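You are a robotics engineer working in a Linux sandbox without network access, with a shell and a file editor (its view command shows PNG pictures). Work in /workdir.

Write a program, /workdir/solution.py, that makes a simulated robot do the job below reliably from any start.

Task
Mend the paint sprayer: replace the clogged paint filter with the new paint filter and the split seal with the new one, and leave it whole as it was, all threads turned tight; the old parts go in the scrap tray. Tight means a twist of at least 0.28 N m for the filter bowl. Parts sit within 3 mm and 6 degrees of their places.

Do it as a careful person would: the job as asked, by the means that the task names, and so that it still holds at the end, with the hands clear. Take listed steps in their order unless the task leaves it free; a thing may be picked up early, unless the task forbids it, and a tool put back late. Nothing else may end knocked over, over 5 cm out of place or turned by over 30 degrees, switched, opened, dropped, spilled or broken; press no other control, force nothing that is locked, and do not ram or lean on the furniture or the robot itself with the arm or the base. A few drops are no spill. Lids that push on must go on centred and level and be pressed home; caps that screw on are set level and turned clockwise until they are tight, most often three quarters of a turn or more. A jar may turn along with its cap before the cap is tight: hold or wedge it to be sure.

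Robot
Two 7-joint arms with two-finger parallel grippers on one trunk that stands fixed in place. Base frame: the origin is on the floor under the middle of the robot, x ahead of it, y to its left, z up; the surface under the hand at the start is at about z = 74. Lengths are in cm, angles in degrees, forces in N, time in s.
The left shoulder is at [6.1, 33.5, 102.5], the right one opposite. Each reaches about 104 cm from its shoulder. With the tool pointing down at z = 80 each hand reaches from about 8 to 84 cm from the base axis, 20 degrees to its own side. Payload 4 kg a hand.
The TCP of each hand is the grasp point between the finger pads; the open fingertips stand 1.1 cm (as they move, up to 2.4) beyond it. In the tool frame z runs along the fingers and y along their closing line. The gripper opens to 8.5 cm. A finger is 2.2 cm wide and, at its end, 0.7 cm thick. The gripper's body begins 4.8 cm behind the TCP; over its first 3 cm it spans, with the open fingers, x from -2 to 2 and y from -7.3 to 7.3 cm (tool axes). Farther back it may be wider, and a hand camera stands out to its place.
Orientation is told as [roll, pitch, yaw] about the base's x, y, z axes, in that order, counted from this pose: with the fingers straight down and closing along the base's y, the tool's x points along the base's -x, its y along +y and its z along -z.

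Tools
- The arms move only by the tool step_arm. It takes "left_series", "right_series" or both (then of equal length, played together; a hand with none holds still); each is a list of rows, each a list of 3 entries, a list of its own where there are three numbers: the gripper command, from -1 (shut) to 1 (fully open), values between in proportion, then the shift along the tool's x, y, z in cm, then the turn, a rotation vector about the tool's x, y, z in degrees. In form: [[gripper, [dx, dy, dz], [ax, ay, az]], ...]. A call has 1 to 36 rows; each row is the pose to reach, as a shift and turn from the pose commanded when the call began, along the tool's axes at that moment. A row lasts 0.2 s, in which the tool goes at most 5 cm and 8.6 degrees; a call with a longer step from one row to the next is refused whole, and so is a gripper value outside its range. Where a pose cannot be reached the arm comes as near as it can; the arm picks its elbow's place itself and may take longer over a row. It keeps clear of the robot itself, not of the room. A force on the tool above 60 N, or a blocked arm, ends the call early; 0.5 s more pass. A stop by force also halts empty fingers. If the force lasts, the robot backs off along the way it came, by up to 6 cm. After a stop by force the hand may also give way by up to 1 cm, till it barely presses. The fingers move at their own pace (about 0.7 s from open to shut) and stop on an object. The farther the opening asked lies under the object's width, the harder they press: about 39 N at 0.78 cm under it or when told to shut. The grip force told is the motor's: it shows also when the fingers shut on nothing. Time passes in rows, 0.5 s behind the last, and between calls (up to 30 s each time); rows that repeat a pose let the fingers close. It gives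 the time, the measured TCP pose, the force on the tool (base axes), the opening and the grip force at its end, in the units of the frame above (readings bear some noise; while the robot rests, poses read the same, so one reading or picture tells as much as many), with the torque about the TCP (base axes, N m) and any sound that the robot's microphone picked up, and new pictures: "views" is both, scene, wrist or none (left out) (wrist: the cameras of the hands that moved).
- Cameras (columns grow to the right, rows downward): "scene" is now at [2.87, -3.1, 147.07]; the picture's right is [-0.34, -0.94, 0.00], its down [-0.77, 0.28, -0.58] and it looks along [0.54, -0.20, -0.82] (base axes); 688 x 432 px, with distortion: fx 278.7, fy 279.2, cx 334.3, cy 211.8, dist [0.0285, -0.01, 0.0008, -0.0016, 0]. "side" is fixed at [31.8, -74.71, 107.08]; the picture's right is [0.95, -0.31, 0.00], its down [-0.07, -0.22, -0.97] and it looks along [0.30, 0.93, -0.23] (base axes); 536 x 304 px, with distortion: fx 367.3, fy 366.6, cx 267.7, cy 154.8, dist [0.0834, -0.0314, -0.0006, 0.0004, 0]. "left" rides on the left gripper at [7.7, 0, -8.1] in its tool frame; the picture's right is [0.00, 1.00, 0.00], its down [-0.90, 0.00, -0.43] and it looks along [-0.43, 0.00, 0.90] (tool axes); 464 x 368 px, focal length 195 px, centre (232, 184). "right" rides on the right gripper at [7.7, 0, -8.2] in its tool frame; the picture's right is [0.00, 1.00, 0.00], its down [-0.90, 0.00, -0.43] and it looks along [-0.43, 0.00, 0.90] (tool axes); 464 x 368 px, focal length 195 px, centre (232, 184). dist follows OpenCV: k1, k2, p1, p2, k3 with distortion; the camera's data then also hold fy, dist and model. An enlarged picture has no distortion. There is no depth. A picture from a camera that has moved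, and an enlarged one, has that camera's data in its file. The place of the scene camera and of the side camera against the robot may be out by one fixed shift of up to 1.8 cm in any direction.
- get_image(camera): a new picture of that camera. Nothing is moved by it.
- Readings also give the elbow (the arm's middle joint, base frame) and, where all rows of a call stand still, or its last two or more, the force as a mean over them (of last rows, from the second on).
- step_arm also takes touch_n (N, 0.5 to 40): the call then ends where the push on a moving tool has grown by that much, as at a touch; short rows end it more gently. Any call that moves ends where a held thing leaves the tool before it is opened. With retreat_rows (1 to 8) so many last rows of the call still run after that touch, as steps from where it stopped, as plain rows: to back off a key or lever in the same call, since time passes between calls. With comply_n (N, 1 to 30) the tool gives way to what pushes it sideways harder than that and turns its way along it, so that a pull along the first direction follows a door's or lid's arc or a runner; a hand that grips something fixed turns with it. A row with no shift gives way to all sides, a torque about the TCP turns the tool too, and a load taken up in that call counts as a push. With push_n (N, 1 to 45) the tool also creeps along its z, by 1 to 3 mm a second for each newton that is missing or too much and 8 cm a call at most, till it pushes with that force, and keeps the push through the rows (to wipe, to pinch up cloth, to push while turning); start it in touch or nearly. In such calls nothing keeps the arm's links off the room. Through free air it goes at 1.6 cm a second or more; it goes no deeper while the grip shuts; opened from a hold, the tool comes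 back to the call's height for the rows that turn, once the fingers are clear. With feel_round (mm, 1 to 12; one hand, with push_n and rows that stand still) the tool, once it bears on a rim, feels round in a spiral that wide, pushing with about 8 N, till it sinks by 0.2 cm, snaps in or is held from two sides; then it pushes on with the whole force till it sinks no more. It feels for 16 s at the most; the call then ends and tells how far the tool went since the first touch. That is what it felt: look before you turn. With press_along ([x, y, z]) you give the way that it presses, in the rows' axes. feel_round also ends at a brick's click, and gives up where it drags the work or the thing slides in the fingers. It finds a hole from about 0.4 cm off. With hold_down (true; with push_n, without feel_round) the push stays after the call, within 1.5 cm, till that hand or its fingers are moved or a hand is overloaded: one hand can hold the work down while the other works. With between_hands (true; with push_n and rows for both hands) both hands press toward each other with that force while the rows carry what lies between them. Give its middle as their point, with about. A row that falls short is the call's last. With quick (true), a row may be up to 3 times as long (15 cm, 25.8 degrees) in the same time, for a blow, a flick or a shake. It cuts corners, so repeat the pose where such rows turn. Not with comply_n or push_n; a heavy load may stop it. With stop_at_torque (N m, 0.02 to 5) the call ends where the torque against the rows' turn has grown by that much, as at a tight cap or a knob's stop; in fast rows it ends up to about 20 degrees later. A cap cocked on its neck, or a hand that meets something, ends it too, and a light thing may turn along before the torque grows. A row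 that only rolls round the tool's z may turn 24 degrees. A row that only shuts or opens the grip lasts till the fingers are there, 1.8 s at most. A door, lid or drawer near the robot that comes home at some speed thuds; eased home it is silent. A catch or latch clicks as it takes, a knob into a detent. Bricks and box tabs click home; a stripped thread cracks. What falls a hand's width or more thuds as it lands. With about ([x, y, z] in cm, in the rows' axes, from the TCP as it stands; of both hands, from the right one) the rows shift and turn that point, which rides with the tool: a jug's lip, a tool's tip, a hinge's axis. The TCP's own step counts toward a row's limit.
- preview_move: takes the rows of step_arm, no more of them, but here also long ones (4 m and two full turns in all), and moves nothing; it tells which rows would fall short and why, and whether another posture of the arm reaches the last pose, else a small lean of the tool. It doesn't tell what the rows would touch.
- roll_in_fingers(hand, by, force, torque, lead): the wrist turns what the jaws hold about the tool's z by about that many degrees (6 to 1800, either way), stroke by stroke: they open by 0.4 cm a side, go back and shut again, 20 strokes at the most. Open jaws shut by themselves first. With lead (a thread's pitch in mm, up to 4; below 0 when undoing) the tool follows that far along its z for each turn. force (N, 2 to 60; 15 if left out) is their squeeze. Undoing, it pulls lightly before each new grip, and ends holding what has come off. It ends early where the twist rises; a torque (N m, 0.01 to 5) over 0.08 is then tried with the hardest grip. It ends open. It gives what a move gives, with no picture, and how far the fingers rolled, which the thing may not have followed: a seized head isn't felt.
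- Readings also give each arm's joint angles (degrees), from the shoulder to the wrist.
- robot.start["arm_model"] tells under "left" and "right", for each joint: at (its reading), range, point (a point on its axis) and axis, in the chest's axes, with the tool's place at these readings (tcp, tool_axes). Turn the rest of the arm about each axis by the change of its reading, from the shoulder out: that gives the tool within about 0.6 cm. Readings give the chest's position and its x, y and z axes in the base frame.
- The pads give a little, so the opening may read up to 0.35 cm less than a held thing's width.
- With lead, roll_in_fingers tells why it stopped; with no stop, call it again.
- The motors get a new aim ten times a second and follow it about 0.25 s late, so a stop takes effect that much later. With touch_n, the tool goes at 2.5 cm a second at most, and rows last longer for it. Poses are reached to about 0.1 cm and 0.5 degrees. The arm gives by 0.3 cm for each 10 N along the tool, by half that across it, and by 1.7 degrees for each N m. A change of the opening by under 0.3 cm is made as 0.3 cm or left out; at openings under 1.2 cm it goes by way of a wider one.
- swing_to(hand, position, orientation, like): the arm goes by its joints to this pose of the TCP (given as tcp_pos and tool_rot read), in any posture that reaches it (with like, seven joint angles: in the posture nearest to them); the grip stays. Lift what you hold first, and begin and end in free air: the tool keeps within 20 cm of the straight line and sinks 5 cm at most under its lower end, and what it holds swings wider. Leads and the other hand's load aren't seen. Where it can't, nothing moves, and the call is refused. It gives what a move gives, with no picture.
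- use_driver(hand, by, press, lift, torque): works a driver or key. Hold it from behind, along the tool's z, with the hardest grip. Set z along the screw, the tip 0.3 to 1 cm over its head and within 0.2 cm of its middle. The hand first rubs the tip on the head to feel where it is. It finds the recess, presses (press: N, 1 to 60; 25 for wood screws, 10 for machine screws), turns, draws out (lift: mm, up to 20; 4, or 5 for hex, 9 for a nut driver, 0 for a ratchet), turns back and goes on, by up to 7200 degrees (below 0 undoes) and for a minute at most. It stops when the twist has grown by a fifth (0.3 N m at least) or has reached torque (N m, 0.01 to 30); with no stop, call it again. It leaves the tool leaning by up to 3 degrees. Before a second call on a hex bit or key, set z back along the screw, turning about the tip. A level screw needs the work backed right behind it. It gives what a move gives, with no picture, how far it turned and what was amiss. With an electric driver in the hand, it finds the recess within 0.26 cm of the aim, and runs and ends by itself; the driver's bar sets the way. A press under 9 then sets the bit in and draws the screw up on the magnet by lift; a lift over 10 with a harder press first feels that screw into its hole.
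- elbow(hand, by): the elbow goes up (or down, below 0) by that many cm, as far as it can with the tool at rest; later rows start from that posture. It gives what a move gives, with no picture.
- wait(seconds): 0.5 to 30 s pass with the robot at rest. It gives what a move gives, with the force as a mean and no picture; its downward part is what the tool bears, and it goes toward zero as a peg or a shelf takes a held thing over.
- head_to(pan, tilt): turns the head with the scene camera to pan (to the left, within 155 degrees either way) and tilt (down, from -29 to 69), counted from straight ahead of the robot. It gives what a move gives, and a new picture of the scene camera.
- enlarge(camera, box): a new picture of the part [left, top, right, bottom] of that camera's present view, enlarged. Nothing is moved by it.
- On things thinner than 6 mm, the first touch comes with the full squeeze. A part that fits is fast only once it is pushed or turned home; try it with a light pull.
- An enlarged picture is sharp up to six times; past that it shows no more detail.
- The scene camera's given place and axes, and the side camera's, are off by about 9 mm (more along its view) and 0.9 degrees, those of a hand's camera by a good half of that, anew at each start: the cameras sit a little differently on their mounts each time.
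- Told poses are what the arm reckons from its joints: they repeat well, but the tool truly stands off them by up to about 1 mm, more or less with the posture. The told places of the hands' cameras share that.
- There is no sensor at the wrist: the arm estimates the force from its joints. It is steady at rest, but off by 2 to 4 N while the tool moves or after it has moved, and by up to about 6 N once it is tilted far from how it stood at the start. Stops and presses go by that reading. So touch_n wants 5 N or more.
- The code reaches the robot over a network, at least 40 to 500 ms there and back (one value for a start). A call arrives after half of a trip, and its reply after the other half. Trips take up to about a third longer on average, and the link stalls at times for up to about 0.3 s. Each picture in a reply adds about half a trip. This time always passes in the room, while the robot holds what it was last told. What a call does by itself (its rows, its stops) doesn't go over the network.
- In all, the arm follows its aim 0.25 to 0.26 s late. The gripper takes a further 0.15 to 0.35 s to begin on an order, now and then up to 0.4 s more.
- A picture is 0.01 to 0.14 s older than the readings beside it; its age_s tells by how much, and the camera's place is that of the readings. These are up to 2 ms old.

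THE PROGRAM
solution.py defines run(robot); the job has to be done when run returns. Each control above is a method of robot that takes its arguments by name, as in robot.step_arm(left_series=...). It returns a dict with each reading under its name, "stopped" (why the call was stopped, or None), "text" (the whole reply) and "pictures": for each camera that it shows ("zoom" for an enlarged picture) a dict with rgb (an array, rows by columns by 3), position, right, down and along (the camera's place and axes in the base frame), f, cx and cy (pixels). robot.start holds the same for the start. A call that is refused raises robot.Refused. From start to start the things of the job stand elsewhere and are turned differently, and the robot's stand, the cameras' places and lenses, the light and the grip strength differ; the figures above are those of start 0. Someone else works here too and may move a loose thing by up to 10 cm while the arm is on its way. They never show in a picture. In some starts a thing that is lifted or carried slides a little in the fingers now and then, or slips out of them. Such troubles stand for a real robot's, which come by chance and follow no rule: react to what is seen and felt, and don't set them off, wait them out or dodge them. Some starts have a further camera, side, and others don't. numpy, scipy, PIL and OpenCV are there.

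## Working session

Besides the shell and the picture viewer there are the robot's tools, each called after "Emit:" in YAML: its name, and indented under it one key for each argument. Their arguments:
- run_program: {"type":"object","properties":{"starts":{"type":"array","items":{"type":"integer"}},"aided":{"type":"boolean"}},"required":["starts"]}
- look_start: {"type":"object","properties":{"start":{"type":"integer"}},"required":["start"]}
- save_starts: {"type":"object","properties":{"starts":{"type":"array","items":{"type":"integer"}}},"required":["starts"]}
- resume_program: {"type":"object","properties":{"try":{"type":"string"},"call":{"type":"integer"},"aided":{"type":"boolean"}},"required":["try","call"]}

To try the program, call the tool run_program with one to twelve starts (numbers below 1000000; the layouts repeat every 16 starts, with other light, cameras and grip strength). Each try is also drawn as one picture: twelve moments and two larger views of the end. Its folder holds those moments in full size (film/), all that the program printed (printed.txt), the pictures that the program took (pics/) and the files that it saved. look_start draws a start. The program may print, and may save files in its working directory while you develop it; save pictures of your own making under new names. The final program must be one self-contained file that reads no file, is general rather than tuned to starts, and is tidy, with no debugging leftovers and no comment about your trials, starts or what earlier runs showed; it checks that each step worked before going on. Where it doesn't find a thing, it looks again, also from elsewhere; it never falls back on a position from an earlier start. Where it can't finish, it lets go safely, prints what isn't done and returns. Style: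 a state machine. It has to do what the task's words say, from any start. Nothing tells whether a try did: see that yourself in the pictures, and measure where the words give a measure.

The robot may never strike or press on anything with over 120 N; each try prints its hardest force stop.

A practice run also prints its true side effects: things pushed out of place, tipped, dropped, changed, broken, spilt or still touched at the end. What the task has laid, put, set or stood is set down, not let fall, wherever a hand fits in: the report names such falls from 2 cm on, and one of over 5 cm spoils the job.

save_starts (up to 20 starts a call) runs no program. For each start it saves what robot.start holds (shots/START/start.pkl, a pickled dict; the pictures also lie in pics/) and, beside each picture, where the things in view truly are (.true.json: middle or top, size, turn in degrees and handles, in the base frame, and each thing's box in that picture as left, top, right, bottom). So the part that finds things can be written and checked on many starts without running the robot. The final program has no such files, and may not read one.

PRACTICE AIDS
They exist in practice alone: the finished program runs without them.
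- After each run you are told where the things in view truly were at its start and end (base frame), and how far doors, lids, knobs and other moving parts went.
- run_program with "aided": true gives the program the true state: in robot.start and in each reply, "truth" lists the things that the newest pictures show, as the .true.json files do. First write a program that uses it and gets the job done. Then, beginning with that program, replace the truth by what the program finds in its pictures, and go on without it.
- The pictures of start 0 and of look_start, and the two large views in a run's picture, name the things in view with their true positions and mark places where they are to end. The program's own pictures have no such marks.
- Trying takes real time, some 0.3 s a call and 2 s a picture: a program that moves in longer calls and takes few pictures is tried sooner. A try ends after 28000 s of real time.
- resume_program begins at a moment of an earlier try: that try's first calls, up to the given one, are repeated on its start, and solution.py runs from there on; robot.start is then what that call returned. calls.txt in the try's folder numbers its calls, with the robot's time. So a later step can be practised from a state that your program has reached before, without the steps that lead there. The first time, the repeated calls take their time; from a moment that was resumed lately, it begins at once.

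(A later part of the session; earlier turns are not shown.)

Emit:
run_program:
  starts: [0,1,2,3,4,5,7,8,10,11,12,13]
  aided: true

```text
start 0: the program ran to its end; ended at 373 s after 105 calls; force stops 0; side effects: none; picture: runs/035_start0/film.png
truly, at the start (base frame, cm): new seal middle [66.5, -7.5, 76.6], turned 180.0 degrees; new paint filter middle [60.7, -2.3, 77.6], turned 95.0 degrees; filter bowl middle [59.0, 5.0, 84.6], turned -90.0 degrees; scrap tray top [50.8, -17.5, 74.4], turned -93.0 degrees; scrap tray middle [50.8, -17.5, 75.5], turned -93.0 degrees; tub of joint compound middle [52.0, -57.0, 93.5], turned -76.0 degrees
truly, at the end (base frame, cm): new seal middle [66.5, -7.5, 76.6], turned 180.0 degrees; new paint filter middle [52.2, -7.4, 75.2], turned -99.0 degrees; filter bowl middle [67.5, -0.5, 76.6], turned -84.0 degrees; clogged paint filter middle [59.0, 5.0, 84.4], turned -90.0 degrees; split seal middle [59.0, 5.0, 81.0], turned -90.0 degrees; scrap tray top [50.8, -17.7, 74.4], turned -94.0 degrees; tub of joint compound middle [52.0, -57.0, 93.5], turned -76.0 degrees; cup of water middle [51.0, -77.0, 93.5], turned -86.0 degrees; countertop sample middle [55.0, 39.5, 74.9], turned 3.0 degrees; brown mailer right front ear middle [49.8, 57.7, 74.1], turned to -0.0 degrees (shut 90.0, open 0.0); brown mailer right inner wall middle [59.0, 49.8, 74.1], turned to 0.0 degrees (shut 90.0, open 0.0); brown mailer right wall top middle [59.0, 53.3, 74.1], turned to 0.0 degrees (shut 90.0, open 0.0); brown mailer right outer wall middle [59.0, 56.9, 74.1], turned to 0.0 degrees (shut 90.0, open 0.0); brown mailer front wall middle [49.7, 70.0, 74.1], turned to 0.0 degrees (shut 90.0, open 0.0)
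truly, parts that move: brown mailer right front ear turns from 90 (shut) to 0 (open) degrees: -0 at the start, -0 to -0 on the way, -0 at the end; brown mailer right inner wall turns from 90 (shut) to 0 (open) degrees: 0 at the start, 0 to 0 on the way, 0 at the end; brown mailer right wall top turns from 90 (shut) to 0 (open) degrees: 0 at the start, 0 to 0 on the way, 0 at the end; brown mailer right outer wall turns from 90 (shut) to 0 (open) degrees: 0 at the start, 0 to 0 on the way, 0 at the end; brown mailer front wall turns from 90 (shut) to 0 (open) degrees: 0 at the start, 0 to 0 on the way, 0 at the end; brown mailer right back ear turns from 90 (shut) to 0 (open) degrees: 0 at the start, 0 to 0 on the way, 0 at the end
take_off_bowl: dev drop
The bowl does not show anywhere.
Not done: the clogged filter is not in the tray; the split seal is not in the tray; the new seal is not fitted; the new filter is not fitted; the bowl is not on; the bowl is not tight.

start 1: the program ran to its end; ended at 375 s after 109 calls; force stops 0; side effects: none; picture: runs/035_start1/film.png
truly, at the start (base frame, cm): new seal middle [66.5, -7.5, 76.6], turned 180.0 degrees; new paint filter middle [65.7, 1.5, 77.6], turned -12.0 degrees; filter bowl middle [59.0, 5.0, 84.6], turned -90.0 degrees; scrap tray top [51.6, -6.8, 74.4], turned -175.0 degrees; scrap tray middle [51.6, -6.8, 75.5], turned -175.0 degrees; countertop sample middle [55.0, 39.5, 74.9], turned 3.0 degrees
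truly, at the end (base frame, cm): new seal middle [66.5, -7.5, 76.6], turned 180.0 degrees; new paint filter middle [65.7, 1.5, 77.6], turned -12.0 degrees; filter bowl middle [49.5, 12.1, 76.6], turned -89.0 degrees; clogged paint filter middle [59.0, 5.0, 84.4], turned -89.0 degrees; split seal middle [59.0, 5.0, 81.0], turned -90.0 degrees; scrap tray top [51.6, -6.8, 74.4], turned -175.0 degrees; tub of joint compound middle [52.0, -57.0, 93.5], turned -76.0 degrees; cup of water middle [51.0, -77.0, 93.5], turned -86.0 degrees; countertop sample middle [55.0, 39.5, 74.9], turned 3.0 degrees; brown mailer right front ear middle [49.8, 57.7, 74.1], turned to -0.0 degrees (shut 90.0, open 0.0); compound mixer paddle middle [75.7, -62.0, 126.9], turned to -0.0 degrees (shut 0.0, open 360.0); brown mailer right inner wall middle [59.0, 49.8, 74.1], turned to 0.0 degrees (shut 90.0, open 0.0); brown mailer right wall top middle [59.0, 53.3, 74.1], turned to 0.0 degrees (shut 90.0, open 0.0); brown mailer right outer wall middle [59.0, 56.9, 74.1], turned to 0.0 degrees (shut 90.0, open 0.0); brown mailer front wall middle [49.7, 70.0, 74.1], turned to 0.0 degrees (shut 90.0, open 0.0)
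truly, parts that move: compound mixer paddle turns from 0 (shut) to 360 (open) degrees: -0 at the start, -0 to -0 on the way, -0 at the end; brown mailer right front ear turns from 90 (shut) to 0 (open) degrees: -0 at the start, -0 to -0 on the way, -0 at the end; brown mailer right inner wall turns from 90 (shut) to 0 (open) degrees: 0 at the start, 0 to 0 on the way, 0 at the end; brown mailer right wall top turns from 90 (shut) to 0 (open) degrees: 0 at the start, 0 to 0 on the way, 0 at the end; brown mailer right outer wall turns from 90 (shut) to 0 (open) degrees: 0 at the start, 0 to 0 on the way, 0 at the end; brown mailer front wall turns from 90 (shut) to 0 (open) degrees: 0 at the start, 0 to 0 on the way, 0 at the end; brown mailer right back ear turns from 90 (shut) to 0 (open) degrees: 0 at the start, 0 to 0 on the way, 0 at the end
take_off_bowl: dev drop
The bowl does not show anywhere.
Not done: the clogged filter is not in the tray; the split seal is not in the tray; the new seal is not fitted; the new filter is not fitted; the bowl is not on; the bowl is not tight.

start 2: the program ran to its end; ended at 375 s after 119 calls; force stops 0; side effects: none; picture: runs/035_start2/film.png
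truly, at the start (base frame, cm): new seal middle [66.5, -2.5, 76.6], turned 180.0 degrees; new paint filter middle [75.7, -11.0, 77.6], turned -57.0 degrees; filter bowl middle [59.0, 10.0, 84.6], turned -90.0 degrees; scrap tray top [71.1, 11.4, 74.4], turned 90.0 degrees
truly, at the end (base frame, cm): new seal middle [66.5, -2.5, 76.6], turned 180.0 degrees; new paint filter middle [75.7, -11.0, 77.6], turned -57.0 degrees; filter bowl middle [62.3, 33.9, 76.6], turned -83.0 degrees; clogged paint filter middle [59.0, 10.0, 84.4], turned -90.0 degrees; split seal middle [59.0, 10.0, 81.0], turned -90.0 degrees; scrap tray top [71.1, 11.4, 74.4], turned 90.0 degrees; tub of joint compound middle [52.0, -52.0, 93.5], turned -76.0 degrees; cup of water middle [51.0, -72.0, 93.5], turned -86.0 degrees; countertop sample middle [55.0, 44.5, 74.9], turned 3.0 degrees; compound mixer paddle middle [75.7, -57.0, 126.9], turned to -0.0 degrees (shut 0.0, open 360.0); brown mailer right front ear middle [49.8, 62.7, 74.1], turned to -0.0 degrees (shut 90.0, open 0.0); brown mailer right inner wall middle [59.0, 54.8, 74.1], turned to 0.0 degrees (shut 90.0, open 0.0); brown mailer right wall top middle [59.0, 58.3, 74.1], turned to 0.0 degrees (shut 90.0, open 0.0); brown mailer right outer wall middle [59.0, 61.9, 74.1], turned to 0.0 degrees (shut 90.0, open 0.0)
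truly, parts that move: compound mixer paddle turns from 0 (shut) to 360 (open) degrees: -0 at the start, -0 to -0 on the way, -0 at the end; brown mailer right front ear turns from 90 (shut) to 0 (open) degrees: -0 at the start, -0 to -0 on the way, -0 at the end; brown mailer right inner wall turns from 90 (shut) to 0 (open) degrees: 0 at the start, 0 to 0 on the way, 0 at the end; brown mailer right wall top turns from 90 (shut) to 0 (open) degrees: 0 at the start, 0 to 0 on the way, 0 at the end; brown mailer right outer wall turns from 90 (shut) to 0 (open) degrees: 0 at the start, 0 to 0 on the way, 0 at the end; brown mailer right back ear turns from 90 (shut) to 0 (open) degrees: 0 at the start, 0 to 0 on the way, 0 at the end; brown mailer right lid wing turns from 90 (shut) to 0 (open) degrees: 0 at the start, 0 to 0 on the way, 0 at the end
take_off_bowl: dev drop
The bowl does not show anywhere.
Not done: the clogged filter is not in the tray; the split seal is not in the tray; the new seal is not fitted; the new filter is not fitted; the bowl is not on; the bowl is not tight.

start 3: the program ran to its end; ended at 373 s after 114 calls; force stops 0; side effects: none; picture: runs/035_start3/film.png
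truly, at the start (base frame, cm): new seal middle [66.5, -12.5, 76.6], turned 180.0 degrees; new paint filter middle [75.6, -0.6, 77.6], turned 28.0 degrees; filter bowl middle [59.0, 0.0, 84.6], turned -90.0 degrees; scrap tray top [61.3, -25.3, 74.4], turned -122.0 degrees; scrap tray middle [61.3, -25.3, 75.5], turned -122.0 degrees; countertop sample middle [55.0, 34.5, 74.9], turned 3.0 degrees
truly, at the end (base frame, cm): new seal middle [66.5, -12.5, 76.6], turned 180.0 degrees; new paint filter middle [75.6, -0.6, 77.6], turned 28.0 degrees; filter bowl middle [64.9, 28.9, 76.6], turned 103.0 degrees; clogged paint filter middle [59.0, 0.0, 84.4], turned -90.0 degrees; split seal middle [59.0, 0.0, 81.0], turned -90.0 degrees; scrap tray top [61.3, -25.3, 74.4], turned -122.0 degrees; tub of joint compound middle [52.0, -62.0, 93.5], turned -76.0 degrees; brown mailer right front ear middle [49.8, 52.7, 74.1], turned to -0.0 degrees (shut 90.0, open 0.0); countertop sample middle [55.0, 34.5, 74.9], turned 3.0 degrees; brown mailer right inner wall middle [59.0, 44.8, 74.1], turned to 0.0 degrees (shut 90.0, open 0.0); brown mailer right wall top middle [59.0, 48.3, 74.1], turned to 0.0 degrees (shut 90.0, open 0.0); brown mailer right outer wall middle [59.0, 51.9, 74.1], turned to 0.0 degrees (shut 90.0, open 0.0); cup of water middle [51.0, -82.0, 93.5], turned -86.0 degrees; brown mailer front wall middle [49.7, 65.0, 74.1], turned to 0.0 degrees (shut 90.0, open 0.0); brown mailer middle [59.0, 65.0, 74.1], turned -90.0 degrees
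truly, parts that move: brown mailer right front ear turns from 90 (shut) to 0 (open) degrees: -0 at the start, -0 to -0 on the way, -0 at the end; brown mailer right inner wall turns from 90 (shut) to 0 (open) degrees: 0 at the start, 0 to 0 on the way, 0 at the end; brown mailer right wall top turns from 90 (shut) to 0 (open) degrees: 0 at the start, 0 to 0 on the way, 0 at the end; brown mailer right outer wall turns from 90 (shut) to 0 (open) degrees: 0 at the start, 0 to 0 on the way, 0 at the end; brown mailer front wall turns from 90 (shut) to 0 (open) degrees: 0 at the start, 0 to 0 on the way, 0 at the end; brown mailer right back ear turns from 90 (shut) to 0 (open) degrees: 0 at the start, 0 to 0 on the way, 0 at the end; brown mailer right lid wing turns from 90 (shut) to 0 (open) degrees: 0 at the start, 0 to 0 on the way, 0 at the end
take_off_bowl: dev drop
The bowl does not show anywhere.
Not done: the clogged filter is not in the tray; the split seal is not in the tray; the new seal is not fitted; the new filter is not fitted; the bowl is not on; the bowl is not tight.

start 4: the program ran to its end; ended at 349 s after 103 calls; force stops 0; side effects: sprayer bowl on the floor; picture: runs/035_start4/film.png
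truly, at the start (base frame, cm): new seal middle [66.5, -7.5, 76.6], turned 180.0 degrees; new paint filter middle [72.0, 1.2, 75.2], turned 1.0 degrees; filter bowl middle [59.0, 5.0, 84.6], turned -90.0 degrees; scrap tray top [52.1, -17.2, 74.4], turned -82.0 degrees; scrap tray middle [52.1, -17.2, 75.5], turned -82.0 degrees; tub of joint compound middle [52.0, -57.0, 93.5], turned -76.0 degrees
truly, at the end (base frame, cm): new seal middle [66.5, -7.5, 76.6], turned 180.0 degrees; new paint filter middle [72.0, 1.2, 75.2], turned 1.0 degrees; filter bowl middle [-25.4, 24.5, 2.6], turned -91.0 degrees; clogged paint filter middle [59.0, 5.0, 84.4], turned -90.0 degrees; split seal middle [59.0, 5.0, 81.0], turned -90.0 degrees; scrap tray top [52.1, -17.2, 74.4], turned -82.0 degrees; tub of joint compound middle [52.0, -57.0, 93.5], turned -76.0 degrees; cup of water middle [51.0, -77.0, 93.5], turned -86.0 degrees; countertop sample middle [55.0, 39.5, 74.9], turned 3.0 degrees; brown mailer right front ear middle [49.8, 57.7, 74.1], turned to -0.0 degrees (shut 90.0, open 0.0); brown mailer right inner wall middle [59.0, 49.8, 74.1], turned to 0.0 degrees (shut 90.0, open 0.0); brown mailer right wall top middle [59.0, 53.3, 74.1], turned to 0.0 degrees (shut 90.0, open 0.0); brown mailer right outer wall middle [59.0, 56.9, 74.1], turned to 0.0 degrees (shut 90.0, open 0.0); brown mailer front wall middle [49.7, 70.0, 74.1], turned to 0.0 degrees (shut 90.0, open 0.0)
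truly, parts that move: brown mailer right front ear turns from 90 (shut) to 0 (open) degrees: -0 at the start, -0 to -0 on the way, -0 at the end; brown mailer right inner wall turns from 90 (shut) to 0 (open) degrees: 0 at the start, 0 to 0 on the way, 0 at the end; brown mailer right wall top turns from 90 (shut) to 0 (open) degrees: 0 at the start, 0 to 0 on the way, 0 at the end; brown mailer right outer wall turns from 90 (shut) to 0 (open) degrees: 0 at the start, 0 to 0 on the way, 0 at the end; brown mailer front wall turns from 90 (shut) to 0 (open) degrees: 0 at the start, 0 to 0 on the way, 0 at the end; brown mailer right back ear turns from 90 (shut) to 0 (open) degrees: 0 at the start, 0 to 0 on the way, 0 at the end
take_off_bowl: dev drop
The bowl does not show anywhere.
Not done: the clogged filter is not in the tray; the split seal is not in the tray; the new seal is not fitted; the new filter is not fitted; the bowl is not on; the bowl is not tight.

start 5: the program ran to its end; ended at 399 s after 114 calls; force stops 0; side effects: none; picture: runs/035_start5/film.png
truly, at the start (base frame, cm): new seal middle [66.5, -12.5, 76.6], turned -180.0 degrees; new paint filter middle [51.5, 1.6, 77.6], turned -99.0 degrees; filter bowl middle [59.0, 0.0, 84.6], turned -90.0 degrees; scrap tray top [53.2, -11.6, 74.4], turned -98.0 degrees; countertop sample middle [55.0, 34.5, 74.9], turned 3.0 degrees; scrap tray middle [53.2, -11.6, 75.5], turned -98.0 degrees
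truly, at the end (base frame, cm): new seal middle [66.6, -12.5, 76.6], turned 170.0 degrees; new paint filter middle [51.5, 1.6, 77.6], turned -99.0 degrees; filter bowl middle [49.7, -7.8, 78.4], turned 15.0 degrees; clogged paint filter middle [55.1, -26.9, 75.2], turned -39.0 degrees; split seal middle [59.0, 0.0, 81.0], turned -90.0 degrees; scrap tray top [52.9, -11.7, 74.4], turned -98.0 degrees; tub of joint compound middle [52.0, -62.0, 93.5], turned -76.0 degrees; brown mailer right front ear middle [49.7, 52.8, 74.1], turned to -0.0 degrees (shut 90.0, open 0.0); countertop sample middle [55.0, 34.5, 74.9], turned 3.0 degrees; brown mailer right inner wall middle [59.0, 44.8, 74.1], turned to 0.0 degrees (shut 90.0, open 0.0); brown mailer right wall top middle [59.0, 48.3, 74.1], turned to 0.0 degrees (shut 90.0, open 0.0); brown mailer right outer wall middle [59.0, 51.9, 74.1], turned to 0.0 degrees (shut 90.0, open 0.0); cup of water middle [51.0, -82.0, 93.5], turned -86.0 degrees; brown mailer front wall middle [49.6, 65.0, 74.1], turned to 0.0 degrees (shut 90.0, open 0.0); compound mixer paddle middle [75.8, -67.0, 126.9], turned to -0.0 degrees (shut 0.0, open 360.0); brown mailer middle [59.0, 65.0, 74.1], turned -90.0 degrees
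truly, parts that move: compound mixer paddle turns from 0 (shut) to 360 (open) degrees: -0 at the start, -0 to -0 on the way, -0 at the end; brown mailer right front ear turns from 90 (shut) to 0 (open) degrees: -0 at the start, -0 to -0 on the way, -0 at the end; brown mailer right inner wall turns from 90 (shut) to 0 (open) degrees: 0 at the start, 0 to 0 on the way, 0 at the end; brown mailer right wall top turns from 90 (shut) to 0 (open) degrees: 0 at the start, 0 to 0 on the way, 0 at the end; brown mailer right outer wall turns from 90 (shut) to 0 (open) degrees: 0 at the start, 0 to 0 on the way, 0 at the end; brown mailer front wall turns from 90 (shut) to 0 (open) degrees: 0 at the start, 0 to 0 on the way, 0 at the end; brown mailer right back ear turns from 90 (shut) to 0 (open) degrees: 0 at the start, 0 to 0 on the way, 0 at the end
take_off_bowl: dev drop
The bowl does not show anywhere.
Not done: the clogged filter is not in the tray; the split seal is not in the tray; the new seal is not fitted; the new filter is not fitted; the bowl is not on; the bowl is not tight.

start 7: the program ran to its end; ended at 356 s after 105 calls; force stops 0; side effects: none; picture: runs/035_start7/film.png
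truly, at the start (base frame, cm): new seal middle [66.5, 12.5, 76.6], turned 180.0 degrees; new paint filter middle [56.6, 32.3, 78.4], turned -32.0 degrees; filter bowl middle [59.0, 25.0, 84.6], turned -90.0 degrees; scrap tray top [53.7, 9.0, 74.4], turned -122.0 degrees; scrap tray middle [53.7, 9.0, 75.5], turned -122.0 degrees; tub of joint compound middle [52.0, -37.0, 93.5], turned -76.0 degrees; countertop sample middle [55.0, 59.5, 74.9], turned 3.0 degrees
truly, at the end (base frame, cm): new seal middle [66.5, 12.5, 76.6], turned 180.0 degrees; new paint filter middle [56.6, 32.3, 78.4], turned -33.0 degrees; filter bowl middle [79.9, 16.6, 76.6], turned 64.0 degrees; clogged paint filter middle [46.3, 17.4, 75.2], turned -61.0 degrees; split seal middle [59.1, 25.1, 81.0], turned -91.0 degrees; scrap tray top [53.7, 9.0, 74.4], turned -122.0 degrees; tub of joint compound middle [52.0, -37.0, 93.5], turned -76.0 degrees; cup of water middle [51.0, -57.0, 93.5], turned -86.0 degrees; countertop sample middle [55.0, 59.5, 74.9], turned 3.0 degrees
truly, parts that move: brown mailer right inner wall turns from 90 (shut) to 0 (open) degrees: 0 at the start, 0 to 0 on the way, 0 at the end; brown mailer right wall top turns from 90 (shut) to 0 (open) degrees: 0 at the start, 0 to 0 on the way, 0 at the end; brown mailer right outer wall turns from 90 (shut) to 0 (open) degrees: 0 at the start, 0 to 0 on the way, 0 at the end; brown mailer right front ear turns from 90 (shut) to 0 (open) degrees: -0 at the start, -0 to -0 on the way, -0 at the end; brown mailer right back ear turns from 90 (shut) to 0 (open) degrees: 0 at the start, 0 to 0 on the way, 0 at the end
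take_off_bowl: dev drop
The bowl does not show anywhere.
Not done: the clogged filter is not in the tray; the split seal is not in the tray; the new seal is not fitted; the new filter is not fitted; the bowl is not on; the bowl is not tight.

start 8: the program ran to its end; ended at 326 s after 100 calls; force stops 0; side effects: none; picture: runs/035_start8/film.png
truly, at the start (base frame, cm): new seal middle [66.5, -7.5, 76.6], turned 180.0 degrees; new paint filter middle [75.9, -10.2, 78.8], turned -151.0 degrees; filter bowl middle [59.0, 5.0, 84.6], turned -90.0 degrees; scrap tray top [53.9, -11.3, 74.4], turned -109.0 degrees; scrap tray middle [53.9, -11.3, 75.5], turned -109.0 degrees; tub of joint compound middle [52.0, -57.0, 93.5], turned -76.0 degrees
truly, at the end (base frame, cm): new seal middle [66.5, -7.5, 76.6], turned 180.0 degrees; new paint filter middle [75.9, -10.2, 78.8], turned -151.0 degrees; filter bowl middle [70.2, 33.4, 77.6], turned -8.0 degrees; clogged paint filter middle [59.0, 5.0, 84.4], turned -90.0 degrees; split seal middle [59.0, 5.0, 81.0], turned -90.0 degrees; scrap tray top [53.9, -11.3, 74.4], turned -109.0 degrees; tub of joint compound middle [52.0, -57.0, 93.5], turned -76.0 degrees; cup of water middle [51.0, -77.0, 93.5], turned -86.0 degrees; countertop sample middle [55.0, 39.5, 74.9], turned 3.0 degrees; brown mailer right front ear middle [49.8, 57.7, 74.1], turned to -0.0 degrees (shut 90.0, open 0.0); compound mixer paddle middle [75.7, -62.0, 126.9], turned to -0.0 degrees (shut 0.0, open 360.0); brown mailer right inner wall middle [59.0, 49.8, 74.1], turned to 0.0 degrees (shut 90.0, open 0.0); brown mailer right wall top middle [59.0, 53.3, 74.1], turned to 0.0 degrees (shut 90.0, open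 0.0); brown mailer right outer wall middle [59.0, 56.9, 74.1], turned to 0.0 degrees (shut 90.0, open 0.0); brown mailer front wall middle [49.7, 70.0, 74.1], turned to 0.0 degrees (shut 90.0, open 0.0)
truly, parts that move: compound mixer paddle turns from 0 (shut) to 360 (open) degrees: -0 at the start, -0 to -0 on the way, -0 at the end; brown mailer right front ear turns from 90 (shut) to 0 (open) degrees: -0 at the start, -0 to -0 on the way, -0 at the end; brown mailer right inner wall turns from 90 (shut) to 0 (open) degrees: 0 at the start, 0 to 0 on the way, 0 at the end; brown mailer right wall top turns from 90 (shut) to 0 (open) degrees: 0 at the start, 0 to 0 on the way, 0 at the end; brown mailer right outer wall turns from 90 (shut) to 0 (open) degrees: 0 at the start, 0 to 0 on the way, 0 at the end; brown mailer front wall turns from 90 (shut) to 0 (open) degrees: 0 at the start, 0 to 0 on the way, 0 at the end; brown mailer right back ear turns from 90 (shut) to 0 (open) degrees: 0 at the start, 0 to 0 on the way, 0 at the end; brown mailer right lid wing turns from 90 (shut) to 0 (open) degrees: 0 at the start, 0 to 0 on the way, 0 at the end
take_off_bowl: dev drop
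The bowl does not show anywhere.
Not done: the clogged filter is not in the tray; the split seal is not in the tray; the new seal is not fitted; the new filter is not fitted; the bowl is not on; the bowl is not tight.

start 10: the program ran to its end; ended at 349 s after 103 calls; force stops 0; side effects: sprayer bowl on the floor; picture: runs/035_start10/film.png
truly, at the start (base frame, cm): new seal middle [66.5, -7.5, 76.6], turned 180.0 degrees; new paint filter middle [75.4, 2.0, 77.6], turned 89.0 degrees; filter bowl middle [59.0, 5.0, 84.6], turned -90.0 degrees; scrap tray top [51.6, -17.0, 74.4], turned -93.0 degrees; scrap tray middle [51.6, -17.0, 75.5], turned -93.0 degrees; tub of joint compound middle [52.0, -57.0, 93.5], turned -76.0 degrees
truly, at the end (base frame, cm): new seal middle [66.5, -7.5, 76.6], turned 180.0 degrees; new paint filter middle [75.4, 2.0, 77.6], turned 89.0 degrees; filter bowl middle [13.2, 57.2, 2.6], turned -74.0 degrees; clogged paint filter middle [59.0, 5.0, 84.4], turned -90.0 degrees; split seal middle [59.0, 5.0, 81.0], turned -90.0 degrees; scrap tray top [51.6, -17.0, 74.4], turned -93.0 degrees; tub of joint compound middle [52.0, -57.0, 93.5], turned -76.0 degrees; cup of water middle [51.0, -77.0, 93.5], turned -86.0 degrees; countertop sample middle [55.0, 39.5, 74.9], turned 3.0 degrees; brown mailer right front ear middle [49.8, 57.7, 74.1], turned to -0.0 degrees (shut 90.0, open 0.0); brown mailer right inner wall middle [59.0, 49.8, 74.1], turned to 0.0 degrees (shut 90.0, open 0.0); brown mailer right wall top middle [59.0, 53.3, 74.1], turned to 0.0 degrees (shut 90.0, open 0.0); brown mailer right outer wall middle [59.0, 56.9, 74.1], turned to 0.0 degrees (shut 90.0, open 0.0); brown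 mailer front wall middle [49.7, 70.0, 74.1], turned to 0.0 degrees (shut 90.0, open 0.0)
truly, parts that move: brown mailer right front ear turns from 90 (shut) to 0 (open) degrees: -0 at the start, -0 to -0 on the way, -0 at the end; brown mailer right inner wall turns from 90 (shut) to 0 (open) degrees: 0 at the start, 0 to 0 on the way, 0 at the end; brown mailer right wall top turns from 90 (shut) to 0 (open) degrees: 0 at the start, 0 to 0 on the way, 0 at the end; brown mailer right outer wall turns from 90 (shut) to 0 (open) degrees: 0 at the start, 0 to 0 on the way, 0 at the end; brown mailer front wall turns from 90 (shut) to 0 (open) degrees: 0 at the start, 0 to 0 on the way, 0 at the end; brown mailer right back ear turns from 90 (shut) to 0 (open) degrees: 0 at the start, 0 to 0 on the way, 0 at the end; brown mailer right lid wing turns from 90 (shut) to 0 (open) degrees: 0 at the start, 0 to 0 on the way, 0 at the end
take_off_bowl: dev drop
The bowl does not show anywhere.
Not done: the clogged filter is not in the tray; the split seal is not in the tray; the new seal is not fitted; the new filter is not fitted; the bowl is not on; the bowl is not tight.

start 11: the program ran to its end; ended at 347 s after 108 calls; force stops 0; side effects: none; picture: runs/035_start11/film.png
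truly, at the start (base frame, cm): new seal middle [66.5, -2.5, 76.6], turned 180.0 degrees; new paint filter middle [70.9, 2.5, 77.6], turned -135.0 degrees; filter bowl middle [59.0, 10.0, 84.6], turned -90.0 degrees; scrap tray top [54.3, -2.3, 74.4], turned -112.0 degrees; scrap tray middle [54.3, -2.3, 75.5], turned -112.0 degrees; tub of joint compound middle [52.0, -52.0, 93.5], turned -76.0 degrees
truly, at the end (base frame, cm): new seal middle [66.5, -2.5, 76.6], turned 180.0 degrees; new paint filter middle [70.9, 2.5, 77.6], turned -135.0 degrees; filter bowl middle [51.3, 31.9, 79.4], turned -103.0 degrees; clogged paint filter middle [59.0, 10.0, 84.4], turned -90.0 degrees; split seal middle [59.0, 10.0, 81.0], turned -90.0 degrees; scrap tray top [54.3, -2.3, 74.4], turned -112.0 degrees; tub of joint compound middle [52.0, -52.0, 93.5], turned -76.0 degrees; cup of water middle [51.0, -72.0, 93.5], turned -86.0 degrees; compound mixer paddle middle [75.7, -57.0, 126.9], turned to -0.0 degrees (shut 0.0, open 360.0); countertop sample middle [55.0, 44.5, 74.9], turned 3.0 degrees; brown mailer right front ear middle [49.8, 62.7, 74.1], turned to -0.0 degrees (shut 90.0, open 0.0); brown mailer right inner wall middle [59.0, 54.8, 74.1], turned to 0.0 degrees (shut 90.0, open 0.0); brown mailer right wall top middle [59.0, 58.3, 74.1], turned to 0.0 degrees (shut 90.0, open 0.0); brown mailer right outer wall middle [59.0, 61.9, 74.1], turned to 0.0 degrees (shut 90.0, open 0.0)
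truly, parts that move: compound mixer paddle turns from 0 (shut) to 360 (open) degrees: -0 at the start, -0 to -0 on the way, -0 at the end; brown mailer right front ear turns from 90 (shut) to 0 (open) degrees: -0 at the start, -0 to -0 on the way, -0 at the end; brown mailer right inner wall turns from 90 (shut) to 0 (open) degrees: 0 at the start, 0 to 0 on the way, 0 at the end; brown mailer right wall top turns from 90 (shut) to 0 (open) degrees: 0 at the start, 0 to 0 on the way, 0 at the end; brown mailer right outer wall turns from 90 (shut) to 0 (open) degrees: 0 at the start, 0 to 0 on the way, 0 at the end; brown mailer right back ear turns from 90 (shut) to 0 (open) degrees: 0 at the start, 0 to 0 on the way, 0 at the end
take_off_bowl: dev drop
The bowl does not show anywhere.
Not done: the clogged filter is not in the tray; the split seal is not in the tray; the new seal is not fitted; the new filter is not fitted; the bowl is not on; the bowl is not tight.

start 12: the program ran to its end; ended at 355 s after 108 calls; force stops 0; side effects: sprayer bowl on the floor; picture: runs/035_start12/film.png
truly, at the start (base frame, cm): new seal middle [66.5, -12.5, 76.6], turned 180.0 degrees; new paint filter middle [66.0, 4.1, 77.6], turned -125.0 degrees; filter bowl middle [59.0, 0.0, 84.6], turned -90.0 degrees; scrap tray top [52.1, -20.4, 74.4], turned -78.0 degrees; scrap tray middle [52.1, -20.4, 75.5], turned -78.0 degrees; countertop sample middle [55.0, 34.5, 74.9], turned 3.0 degrees
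truly, at the end (base frame, cm): new seal middle [66.5, -12.5, 76.6], turned 180.0 degrees; new paint filter middle [66.0, 4.1, 77.6], turned -125.0 degrees; filter bowl middle [18.8, 26.8, 2.6], turned 149.0 degrees; clogged paint filter middle [59.0, 0.0, 84.4], turned -90.0 degrees; split seal middle [59.0, 0.0, 81.0], turned -90.0 degrees; scrap tray top [52.1, -20.4, 74.4], turned -78.0 degrees; tub of joint compound middle [52.0, -62.0, 93.5], turned -76.0 degrees; brown mailer right front ear middle [49.8, 52.7, 74.1], turned to -0.0 degrees (shut 90.0, open 0.0); countertop sample middle [55.0, 34.5, 74.9], turned 3.0 degrees; brown mailer right inner wall middle [59.0, 44.8, 74.1], turned to 0.0 degrees (shut 90.0, open 0.0); brown mailer right wall top middle [59.0, 48.3, 74.1], turned to 0.0 degrees (shut 90.0, open 0.0); brown mailer right outer wall middle [59.0, 51.9, 74.1], turned to 0.0 degrees (shut 90.0, open 0.0); cup of water middle [51.0, -82.0, 93.5], turned -86.0 degrees; brown mailer front wall middle [49.7, 65.0, 74.1], turned to 0.0 degrees (shut 90.0, open 0.0); compound mixer paddle middle [75.7, -67.0, 126.9], turned to -0.0 degrees (shut 0.0, open 360.0); brown mailer middle [59.0, 65.0, 74.1], turned -90.0 degrees
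truly, parts that move: compound mixer paddle turns from 0 (shut) to 360 (open) degrees: -0 at the start, -0 to -0 on the way, -0 at the end; brown mailer right front ear turns from 90 (shut) to 0 (open) degrees: -0 at the start, -0 to -0 on the way, -0 at the end; brown mailer right inner wall turns from 90 (shut) to 0 (open) degrees: 0 at the start, 0 to 0 on the way, 0 at the end; brown mailer right wall top turns from 90 (shut) to 0 (open) degrees: 0 at the start, 0 to 0 on the way, 0 at the end; brown mailer right outer wall turns from 90 (shut) to 0 (open) degrees: 0 at the start, 0 to 0 on the way, 0 at the end; brown mailer front wall turns from 90 (shut) to 0 (open) degrees: 0 at the start, 0 to 0 on the way, 0 at the end; brown mailer right back ear turns from 90 (shut) to 0 (open) degrees: 0 at the start, 0 to 0 on the way, 0 at the end
take_off_bowl: dev drop
The bowl does not show anywhere.
Not done: the clogged filter is not in the tray; the split seal is not in the tray; the new seal is not fitted; the new filter is not fitted; the bowl is not on; the bowl is not tight.

start 13: the program ran to its end; ended at 368 s after 110 calls; force stops 0; side effects: sprayer bowl on the floor; picture: runs/035_start13/film.png
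truly, at the start (base frame, cm): new seal middle [71.5, -2.5, 76.6], turned 180.0 degrees; new paint filter middle [71.7, -11.1, 77.6], turned 119.0 degrees; filter bowl middle [64.0, 10.0, 84.6], turned -90.0 degrees; scrap tray top [58.0, -11.3, 74.4], turned -110.0 degrees
truly, at the end (base frame, cm): new seal middle [71.5, -2.5, 76.6], turned 180.0 degrees; new paint filter middle [71.7, -11.1, 77.6], turned 119.0 degrees; filter bowl middle [-26.7, 71.1, 2.6], turned -60.0 degrees; clogged paint filter middle [64.0, 10.0, 84.4], turned -90.0 degrees; split seal middle [64.0, 10.0, 81.0], turned -90.0 degrees; scrap tray top [58.0, -11.3, 74.4], turned -110.0 degrees; tub of joint compound middle [57.0, -52.0, 93.5], turned -76.0 degrees; cup of water middle [56.0, -72.0, 93.5], turned -86.0 degrees; countertop sample middle [60.0, 44.5, 74.9], turned 3.0 degrees; brown mailer right front ear middle [54.8, 62.7, 74.1], turned to -0.0 degrees (shut 90.0, open 0.0); compound mixer paddle middle [80.7, -57.0, 126.9], turned to -0.0 degrees (shut 0.0, open 360.0); brown mailer right inner wall middle [64.0, 54.8, 74.1], turned to 0.0 degrees (shut 90.0, open 0.0); brown mailer right wall top middle [64.0, 58.3, 74.1], turned to 0.0 degrees (shut 90.0, open 0.0)
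truly, parts that move: compound mixer paddle turns from 0 (shut) to 360 (open) degrees: -0 at the start, -0 to -0 on the way, -0 at the end; brown mailer right front ear turns from 90 (shut) to 0 (open) degrees: -0 at the start, -0 to -0 on the way, -0 at the end; brown mailer right inner wall turns from 90 (shut) to 0 (open) degrees: 0 at the start, 0 to 0 on the way, 0 at the end; brown mailer right wall top turns from 90 (shut) to 0 (open) degrees: 0 at the start, 0 to 0 on the way, 0 at the end; brown mailer right outer wall turns from 90 (shut) to 0 (open) degrees: 0 at the start, 0 to 0 on the way, 0 at the end; brown mailer right back ear turns from 90 (shut) to 0 (open) degrees: 0 at the start, 0 to 0 on the way, 0 at the end
take_off_bowl: dev drop
The bowl does not show anywhere.
Not done: the clogged filter is not in the tray; the split seal is not in the tray; the new seal is not fitted; the new filter is not fitted; the bowl is not on; the bowl is not tight.
```

```bash
cd /workdir && ls && wc -l src/*.py dev_*.py && cat src/00_header.py src/10_geometry.py
```

```text
base.py
build.sh
collect.py
dev_drop.py
dev_job.py
dev_log.py
dev_util.py
devlib.py
ed.py
exp.py
meas1.py
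meas2.py
meas3.py
meas4.py
meas5.py
meas6.py
mont.py
pics
resume.sh
runs
shots
solution.py
src
src_bak_027
start0
t1.py
t10.py
t11.py
t12.py
t13.py
t14.py
t15.py
t16.py
t17.py
t18.py
t19.py
t2.py
t3.py
t4.py
t5.py
t6.py
t7.py
t8.py
t9.py
   101 src/00_header.py
   154 src/10_geometry.py
   249 src/20_vision.py
   228 src/30_arm.py
   292 src/40_bench.py
   197 src/50_find.py
   148 src/52_find2.py
   344 src/60_work.py
   266 src/70_job.py
    36 dev_drop.py
    59 dev_job.py
    34 dev_log.py
    10 dev_util.py
  2118 total
"""Mends the paint sprayer: a new filter and a new seal go under the filter bowl.

The job is a state machine (class Job). Things are found by their colour and measured by
fitting their outlines to the pictures of the hand cameras, whose mounts are calibrated first.
Grips and routes are chosen against a model of the bench. Lengths are in cm, angles in degrees.
"""
import collections
import functools
import itertools

import cv2
import numpy as np
from scipy.optimize import least_squares
from scipy.spatial.transform import Rotation

UP = np.array([0.0, 0.0, 1.0])
FINGERS_DOWN = np.diag([-1.0, 1.0, -1.0])
BENCH_Z = 74.0
TALLEST = 17.5                  # over the bench, nothing of the job stands higher
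UNKNOWN_HEIGHT = 28.0           # beside the job's things, others may stand this high
FARTHEST = 100.0                # from the robot's axis, nothing of the job stands farther
REST_PLACE, REST_HEADING = np.array([43.0, 46.0, 111.0]), 85.0       # of the left hand; the right one mirrors it
REST_JOINTS = [-19.0, 10.0, 0.0, 83.0, 0.0, 87.0, 114.0]
MOUNT_SPREAD = np.array([0.5, 0.5, 0.8, 0.6, 0.6, 0.6])

# The sprayer, from the foot of its neck: x toward the motor's end, y toward the gearbox.
SPRAYER_BOXES = {
    "plate": ((-4.0, -3.7, 0.0), (4.0, 18.7, 0.8)),
    "motor plate": ((4.0, 7.4, 0.0), (19.2, 18.7, 0.8)),
    "manifold": ((-2.6, -2.6, 0.8), (2.6, 2.6, 4.6)),
    "outlet": ((-6.0, -0.9, 1.7), (-2.6, 0.9, 3.5)),
    "pipe": ((-1.3, 2.6, 0.8), (1.3, 10.5, 4.0)),
    "pump": ((-2.4, 10.5, 0.8), (2.4, 15.5, 7.0)),
    "gearbox": ((-3.0, 8.5, 6.7), (6.2, 18.0, 12.3)),
    "pedestal": ((3.0, 8.6, 0.8), (6.3, 17.5, 7.0)),
    "motor": ((6.2, 8.4, 0.8), (17.9, 17.7, 12.4)),
}
GEARBOX_ROUNDING = 1.3
NECK_STEPS = ((2.1, 4.6, 6.2), (1.8, 6.2, 6.8), (1.45, 6.8, 7.7))     # radius, foot, top
NECK_TOP_RIMS = ((1.44, 7.66), (1.31, 7.68), (1.23, 7.54))            # radius, height
NECK_SIDE_RIMS = ((2.03, 6.17), (1.79, 6.76), (1.45, 6.8))
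NECK_SEAT = 6.8                 # the seal and the filter stand at this height
NECK_TOP = 7.7
BOWL_HOME = 5.2                 # the height of the tight bowl's lower edge
THREAD_LENGTH = 0.8
THREAD_PITCH_MM = 2
THREAD_DEGREES = 1440
TIGHT_TORQUE, LEAST_TORQUE = 0.5, 0.38          # N m; the second is for a weak grip

# The block on whose peg the new seal waits, from the peg's foot: x toward its empty socket.
BLOCK_BOX = ((-3.0, -3.0, 0.0), (10.0, 3.0, 1.2))
PEG_RADIUS, PEG_SHOULDER = 1.75, 2.4
SOCKET_AT, SOCKET_RADIUS, SOCKET_TOP = 6.75, 1.7, 2.5

TRAY_HALF, TRAY_WALL, TRAY_HEIGHT, TRAY_FLOOR = 6.5, 0.5, 3.0, 0.4
TRAY_BOX = ((-TRAY_HALF, -TRAY_HALF, 0.0), (TRAY_HALF, TRAY_HALF, TRAY_HEIGHT))

FILTER_RADIUS, FILTER_LENGTH, FILTER_CAP, FILTER_BEVEL = 1.18, 7.2, 1.1, 0.1
MESH_RADIUS, FILTER_BORE = 1.1, 0.67
SEAL_RADIUS, SEAL_THICKNESS, SEAL_OUTLINE = 2.06, 0.48, 0.4
BOWL_LENGTH, CAP_RADIUS, COLLAR_RADIUS = 10.8, 2.49, 2.7
CAP_RIMS = ((2.2, 0.0), (2.5, 0.3), (2.5, 1.8))                       # radius, depth under the top
COLLAR_RIMS = ((2.25, 8.6), (2.7, 8.77), (2.7, 10.8))

FULL_OPENING = 8.5
PAD_HALF_WIDTH = 1.1
FINGER_ROOM = 1.6               # the fingers open this much wider than a part
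SQUEEZE = 0.9                   # and are told to shut this much narrower
HOVER = 4.5                     # from this far above its place a part is looked at
BOWL_RISE = 9.5                 # lifted by this much, the bowl is clear of the filter
SEAL_RELEASE = 0.65              # a seal's middle is this high over a level when the fingertips meet that
FIT_NUDGES = ((0, 0), (0, 0), (1, 0), (-1, 0), (0, 1), (0, -1))

# The ways to grip each part: (cost, slant, distance from the fingertips).
SEAL_GRIPS = [(0, 0, 0.6), (0.6, 12, 0.55), (1, -12, 0.55), (2, 22, 0.5), (2.5, -22, 0.5), (30, 0, 0.1)]
GRIPS = {
    "bowl": [(0, 0, 1.4)],
    "old seal": SEAL_GRIPS,
    "new seal": SEAL_GRIPS,
    "new filter": [(0, 0, 1.2), (0.3, 12, 1.2), (0.8, -15, 1.2), (2, -30, 1.2), (4, -45, 1.0), (5, -45, 0.35),
                   (8, 45, 0.35)],
    "old filter": [(0, 45, 0.35), (0.5, -45, 0.35), (0, 0, 1.2), (0.5, 20, 1.2), (0.5, -20, 1.2), (1, 0, 0.9),
                   (0, 90, 0.8), (0, -90, 0.8), (1, 70, 0.5), (1, -70, 0.5)],
}
OLD_PARTS = ("old filter", "old seal")
MOST_TRIES = {"decide": 60, "recover": 20, "find_part": 15}          # other states are entered four times at most

HUES = {                        # from, to (degrees), least saturation, least brightness
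    "red": (335, 370, 0.33, 35),
    "green": (105, 180, 0.13, 25),
    "blue": (203, 245, 0.40, 30),
}
LEAST_STEP = {"orange": 0.015, "red": 0.015, "green": 0.008, "blue": 0.015, "pale": 0.05, "dark": 0.05, "colour": 0.04}
LEAST_CONTRAST = {"orange": 0.035, "pale": 0.15, "dark": 0.15}
PART_LAYERS = {"new seal": "orange", "old seal": "dark", "new filter": "blue", "old filter": "pale", "bowl": "colour"}


class Setback(Exception):
    """A step did not work out; it may be tried again."""


# ---------------------------------------------------------------- geometry

def unit(v):
    v = np.asarray(v, float)
    return v / np.maximum(np.linalg.norm(v, axis=-1, keepdims=True), 1e-12)


def turn(vector_deg):
    return Rotation.from_rotvec(np.asarray(vector_deg, float), degrees=True).as_matrix()


def turn_of(matrix):
    return Rotation.from_matrix(matrix).as_rotvec(degrees=True)


def angle_between(a, b):
    return float(np.degrees(np.arccos(np.clip(np.dot(unit(a), unit(b)), -1, 1))))


def least_turn(a, b):
    """The smallest rotation that takes direction a to direction b."""
    return turn(unit(np.cross(a, b)) * angle_between(a, b))


def frame_about(axis):
    """A rotation whose z is the given axis."""
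    axis = unit(axis)
    if axis[2] < -0.99:
        return least_turn(-UP, axis) @ FINGERS_DOWN
    return least_turn(UP, axis)


def flat_distance(a, b):
    return float(np.hypot(a[0] - b[0], a[1] - b[1]))


def at_height(point, z):
    return np.array([point[0], point[1], z], float)


class Pose:
    """A place and an orientation."""

    def __init__(self, p, R):
        self.p, self.R = np.array(p, float), np.array(R, float)

    def to_world(self, points):
        return np.asarray(points, float) @ self.R.T + self.p

    def to_local(self, points):
        return (np.asarray(points, float) - self.p) @ self.R

    def shifted(self, by):
        return Pose(self.p + by, self.R)

    def toward(self, other, share):
        return Pose(self.p + share * (other.p - self.p),
                    self.R @ turn(share * turn_of(self.R.T @ other.R)))

    def carrying(self, other):
        """The pose that other, given in this frame, has outside it."""
        return Pose(self.to_world(other.p), self.R @ other.R)

    def inverse(self):
        return Pose(-self.p @ self.R, self.R.T)


def level_pose(place, heading):
    return Pose(place, turn(UP * heading))


def heading_of(direction):
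    return float(np.degrees(np.arctan2(direction[1], direction[0])))


def wrapped(angle):
    return (angle + 180.0) % 360.0 - 180.0


class Box:
    def __init__(self, name, pose, low, high):
        low, high = np.array(low, float), np.array(high, float)
        self.name, self.half = name, (high - low) / 2
        self.pose = Pose(pose.to_world((low + high) / 2), pose.R)

    def distance(self, points):
        over = np.abs(self.pose.to_local(points)) - self.half
        return np.linalg.norm(np.maximum(over, 0), axis=-1) + np.minimum(over.max(-1), 0)

    def top(self):
        return self.pose.p[2] + np.abs(self.pose.R[2]) @ self.half

    def surface(self, spacing):
        ticks = [np.linspace(-h, h, int(np.ceil(2 * h / spacing)) + 1) for h in self.half]
        grid = np.array(list(itertools.product(*ticks)))
        return self.pose.to_world(grid[np.isclose(np.abs(grid), self.half).any(1)])


class Cylinder:
    def __init__(self, name, centre, axis, radius, length):
        self.name, self.centre, self.axis = name, np.array(centre, float), unit(axis)
        self.radius, self.length = radius, length

    def distance(self, points):
        offset = points - self.centre
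        along = offset @ self.axis
        wide = np.sqrt(np.maximum(np.sum(offset * offset, -1) - along ** 2, 0)) - self.radius
        long = np.abs(along) - self.length / 2
        return np.hypot(np.maximum(wide, 0), np.maximum(long, 0)) + np.minimum(np.maximum(wide, long), 0)

    def top(self):
        rise = min(abs(self.axis[2]), 1.0)
        return self.centre[2] + rise * self.length / 2 + np.sqrt(1 - rise ** 2) * self.radius

    def end(self, sign):
        return self.centre + sign * self.axis * self.length / 2

    def placed(self, centre, axis=UP):
        return Cylinder(self.name, centre, axis, self.radius, self.length)

    def carried(self, pose):
        """The cylinder, given in the pose's frame, as it stands outside it."""
        return self.placed(pose.to_world(self.centre), pose.R @ self.axis)

    def surface(self, spacing):
        levels = np.linspace(-0.5, 0.5, int(np.ceil(self.length / spacing)) + 1) * self.length
        count = max(8, int(2 * np.pi * self.radius / spacing))
        return np.concatenate([rim(self.centre + h * self.axis, self.axis, self.radius, count)[0] for h in levels])


def rim(centre, axis, radius, count=72):
    """Points of a circle, and their outward directions."""
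    angles = np.linspace(0, 2 * np.pi, count, endpoint=False)
    out = np.column_stack([np.cos(angles), np.sin(angles), np.zeros(count)]) @ frame_about(axis).T
    return centre + radius * out, out


def in_sight(eye, points, solids, spare=0.35):
    """Which points the eye sees past the solids; the last bit of each ray is spared."""
    rays = points - eye
    lengths = np.linalg.norm(rays, axis=-1, keepdims=True)
    gone = np.full_like(lengths, 2.6)
    clear = np.ones(lengths.shape, bool)
    for _ in range(70 if solids else 0):
        live = (clear & (gone < lengths - spare))[..., 0]
        if not live.any():
            break
        here = eye + rays[live] / lengths[live] * gone[live]
        room = np.min([solid.distance(here) for solid in solids], axis=0)[:, None]
        clear[live] = room > 0
        gone[live] += np.maximum(room, 0.2)
    return clear[..., 0]
```

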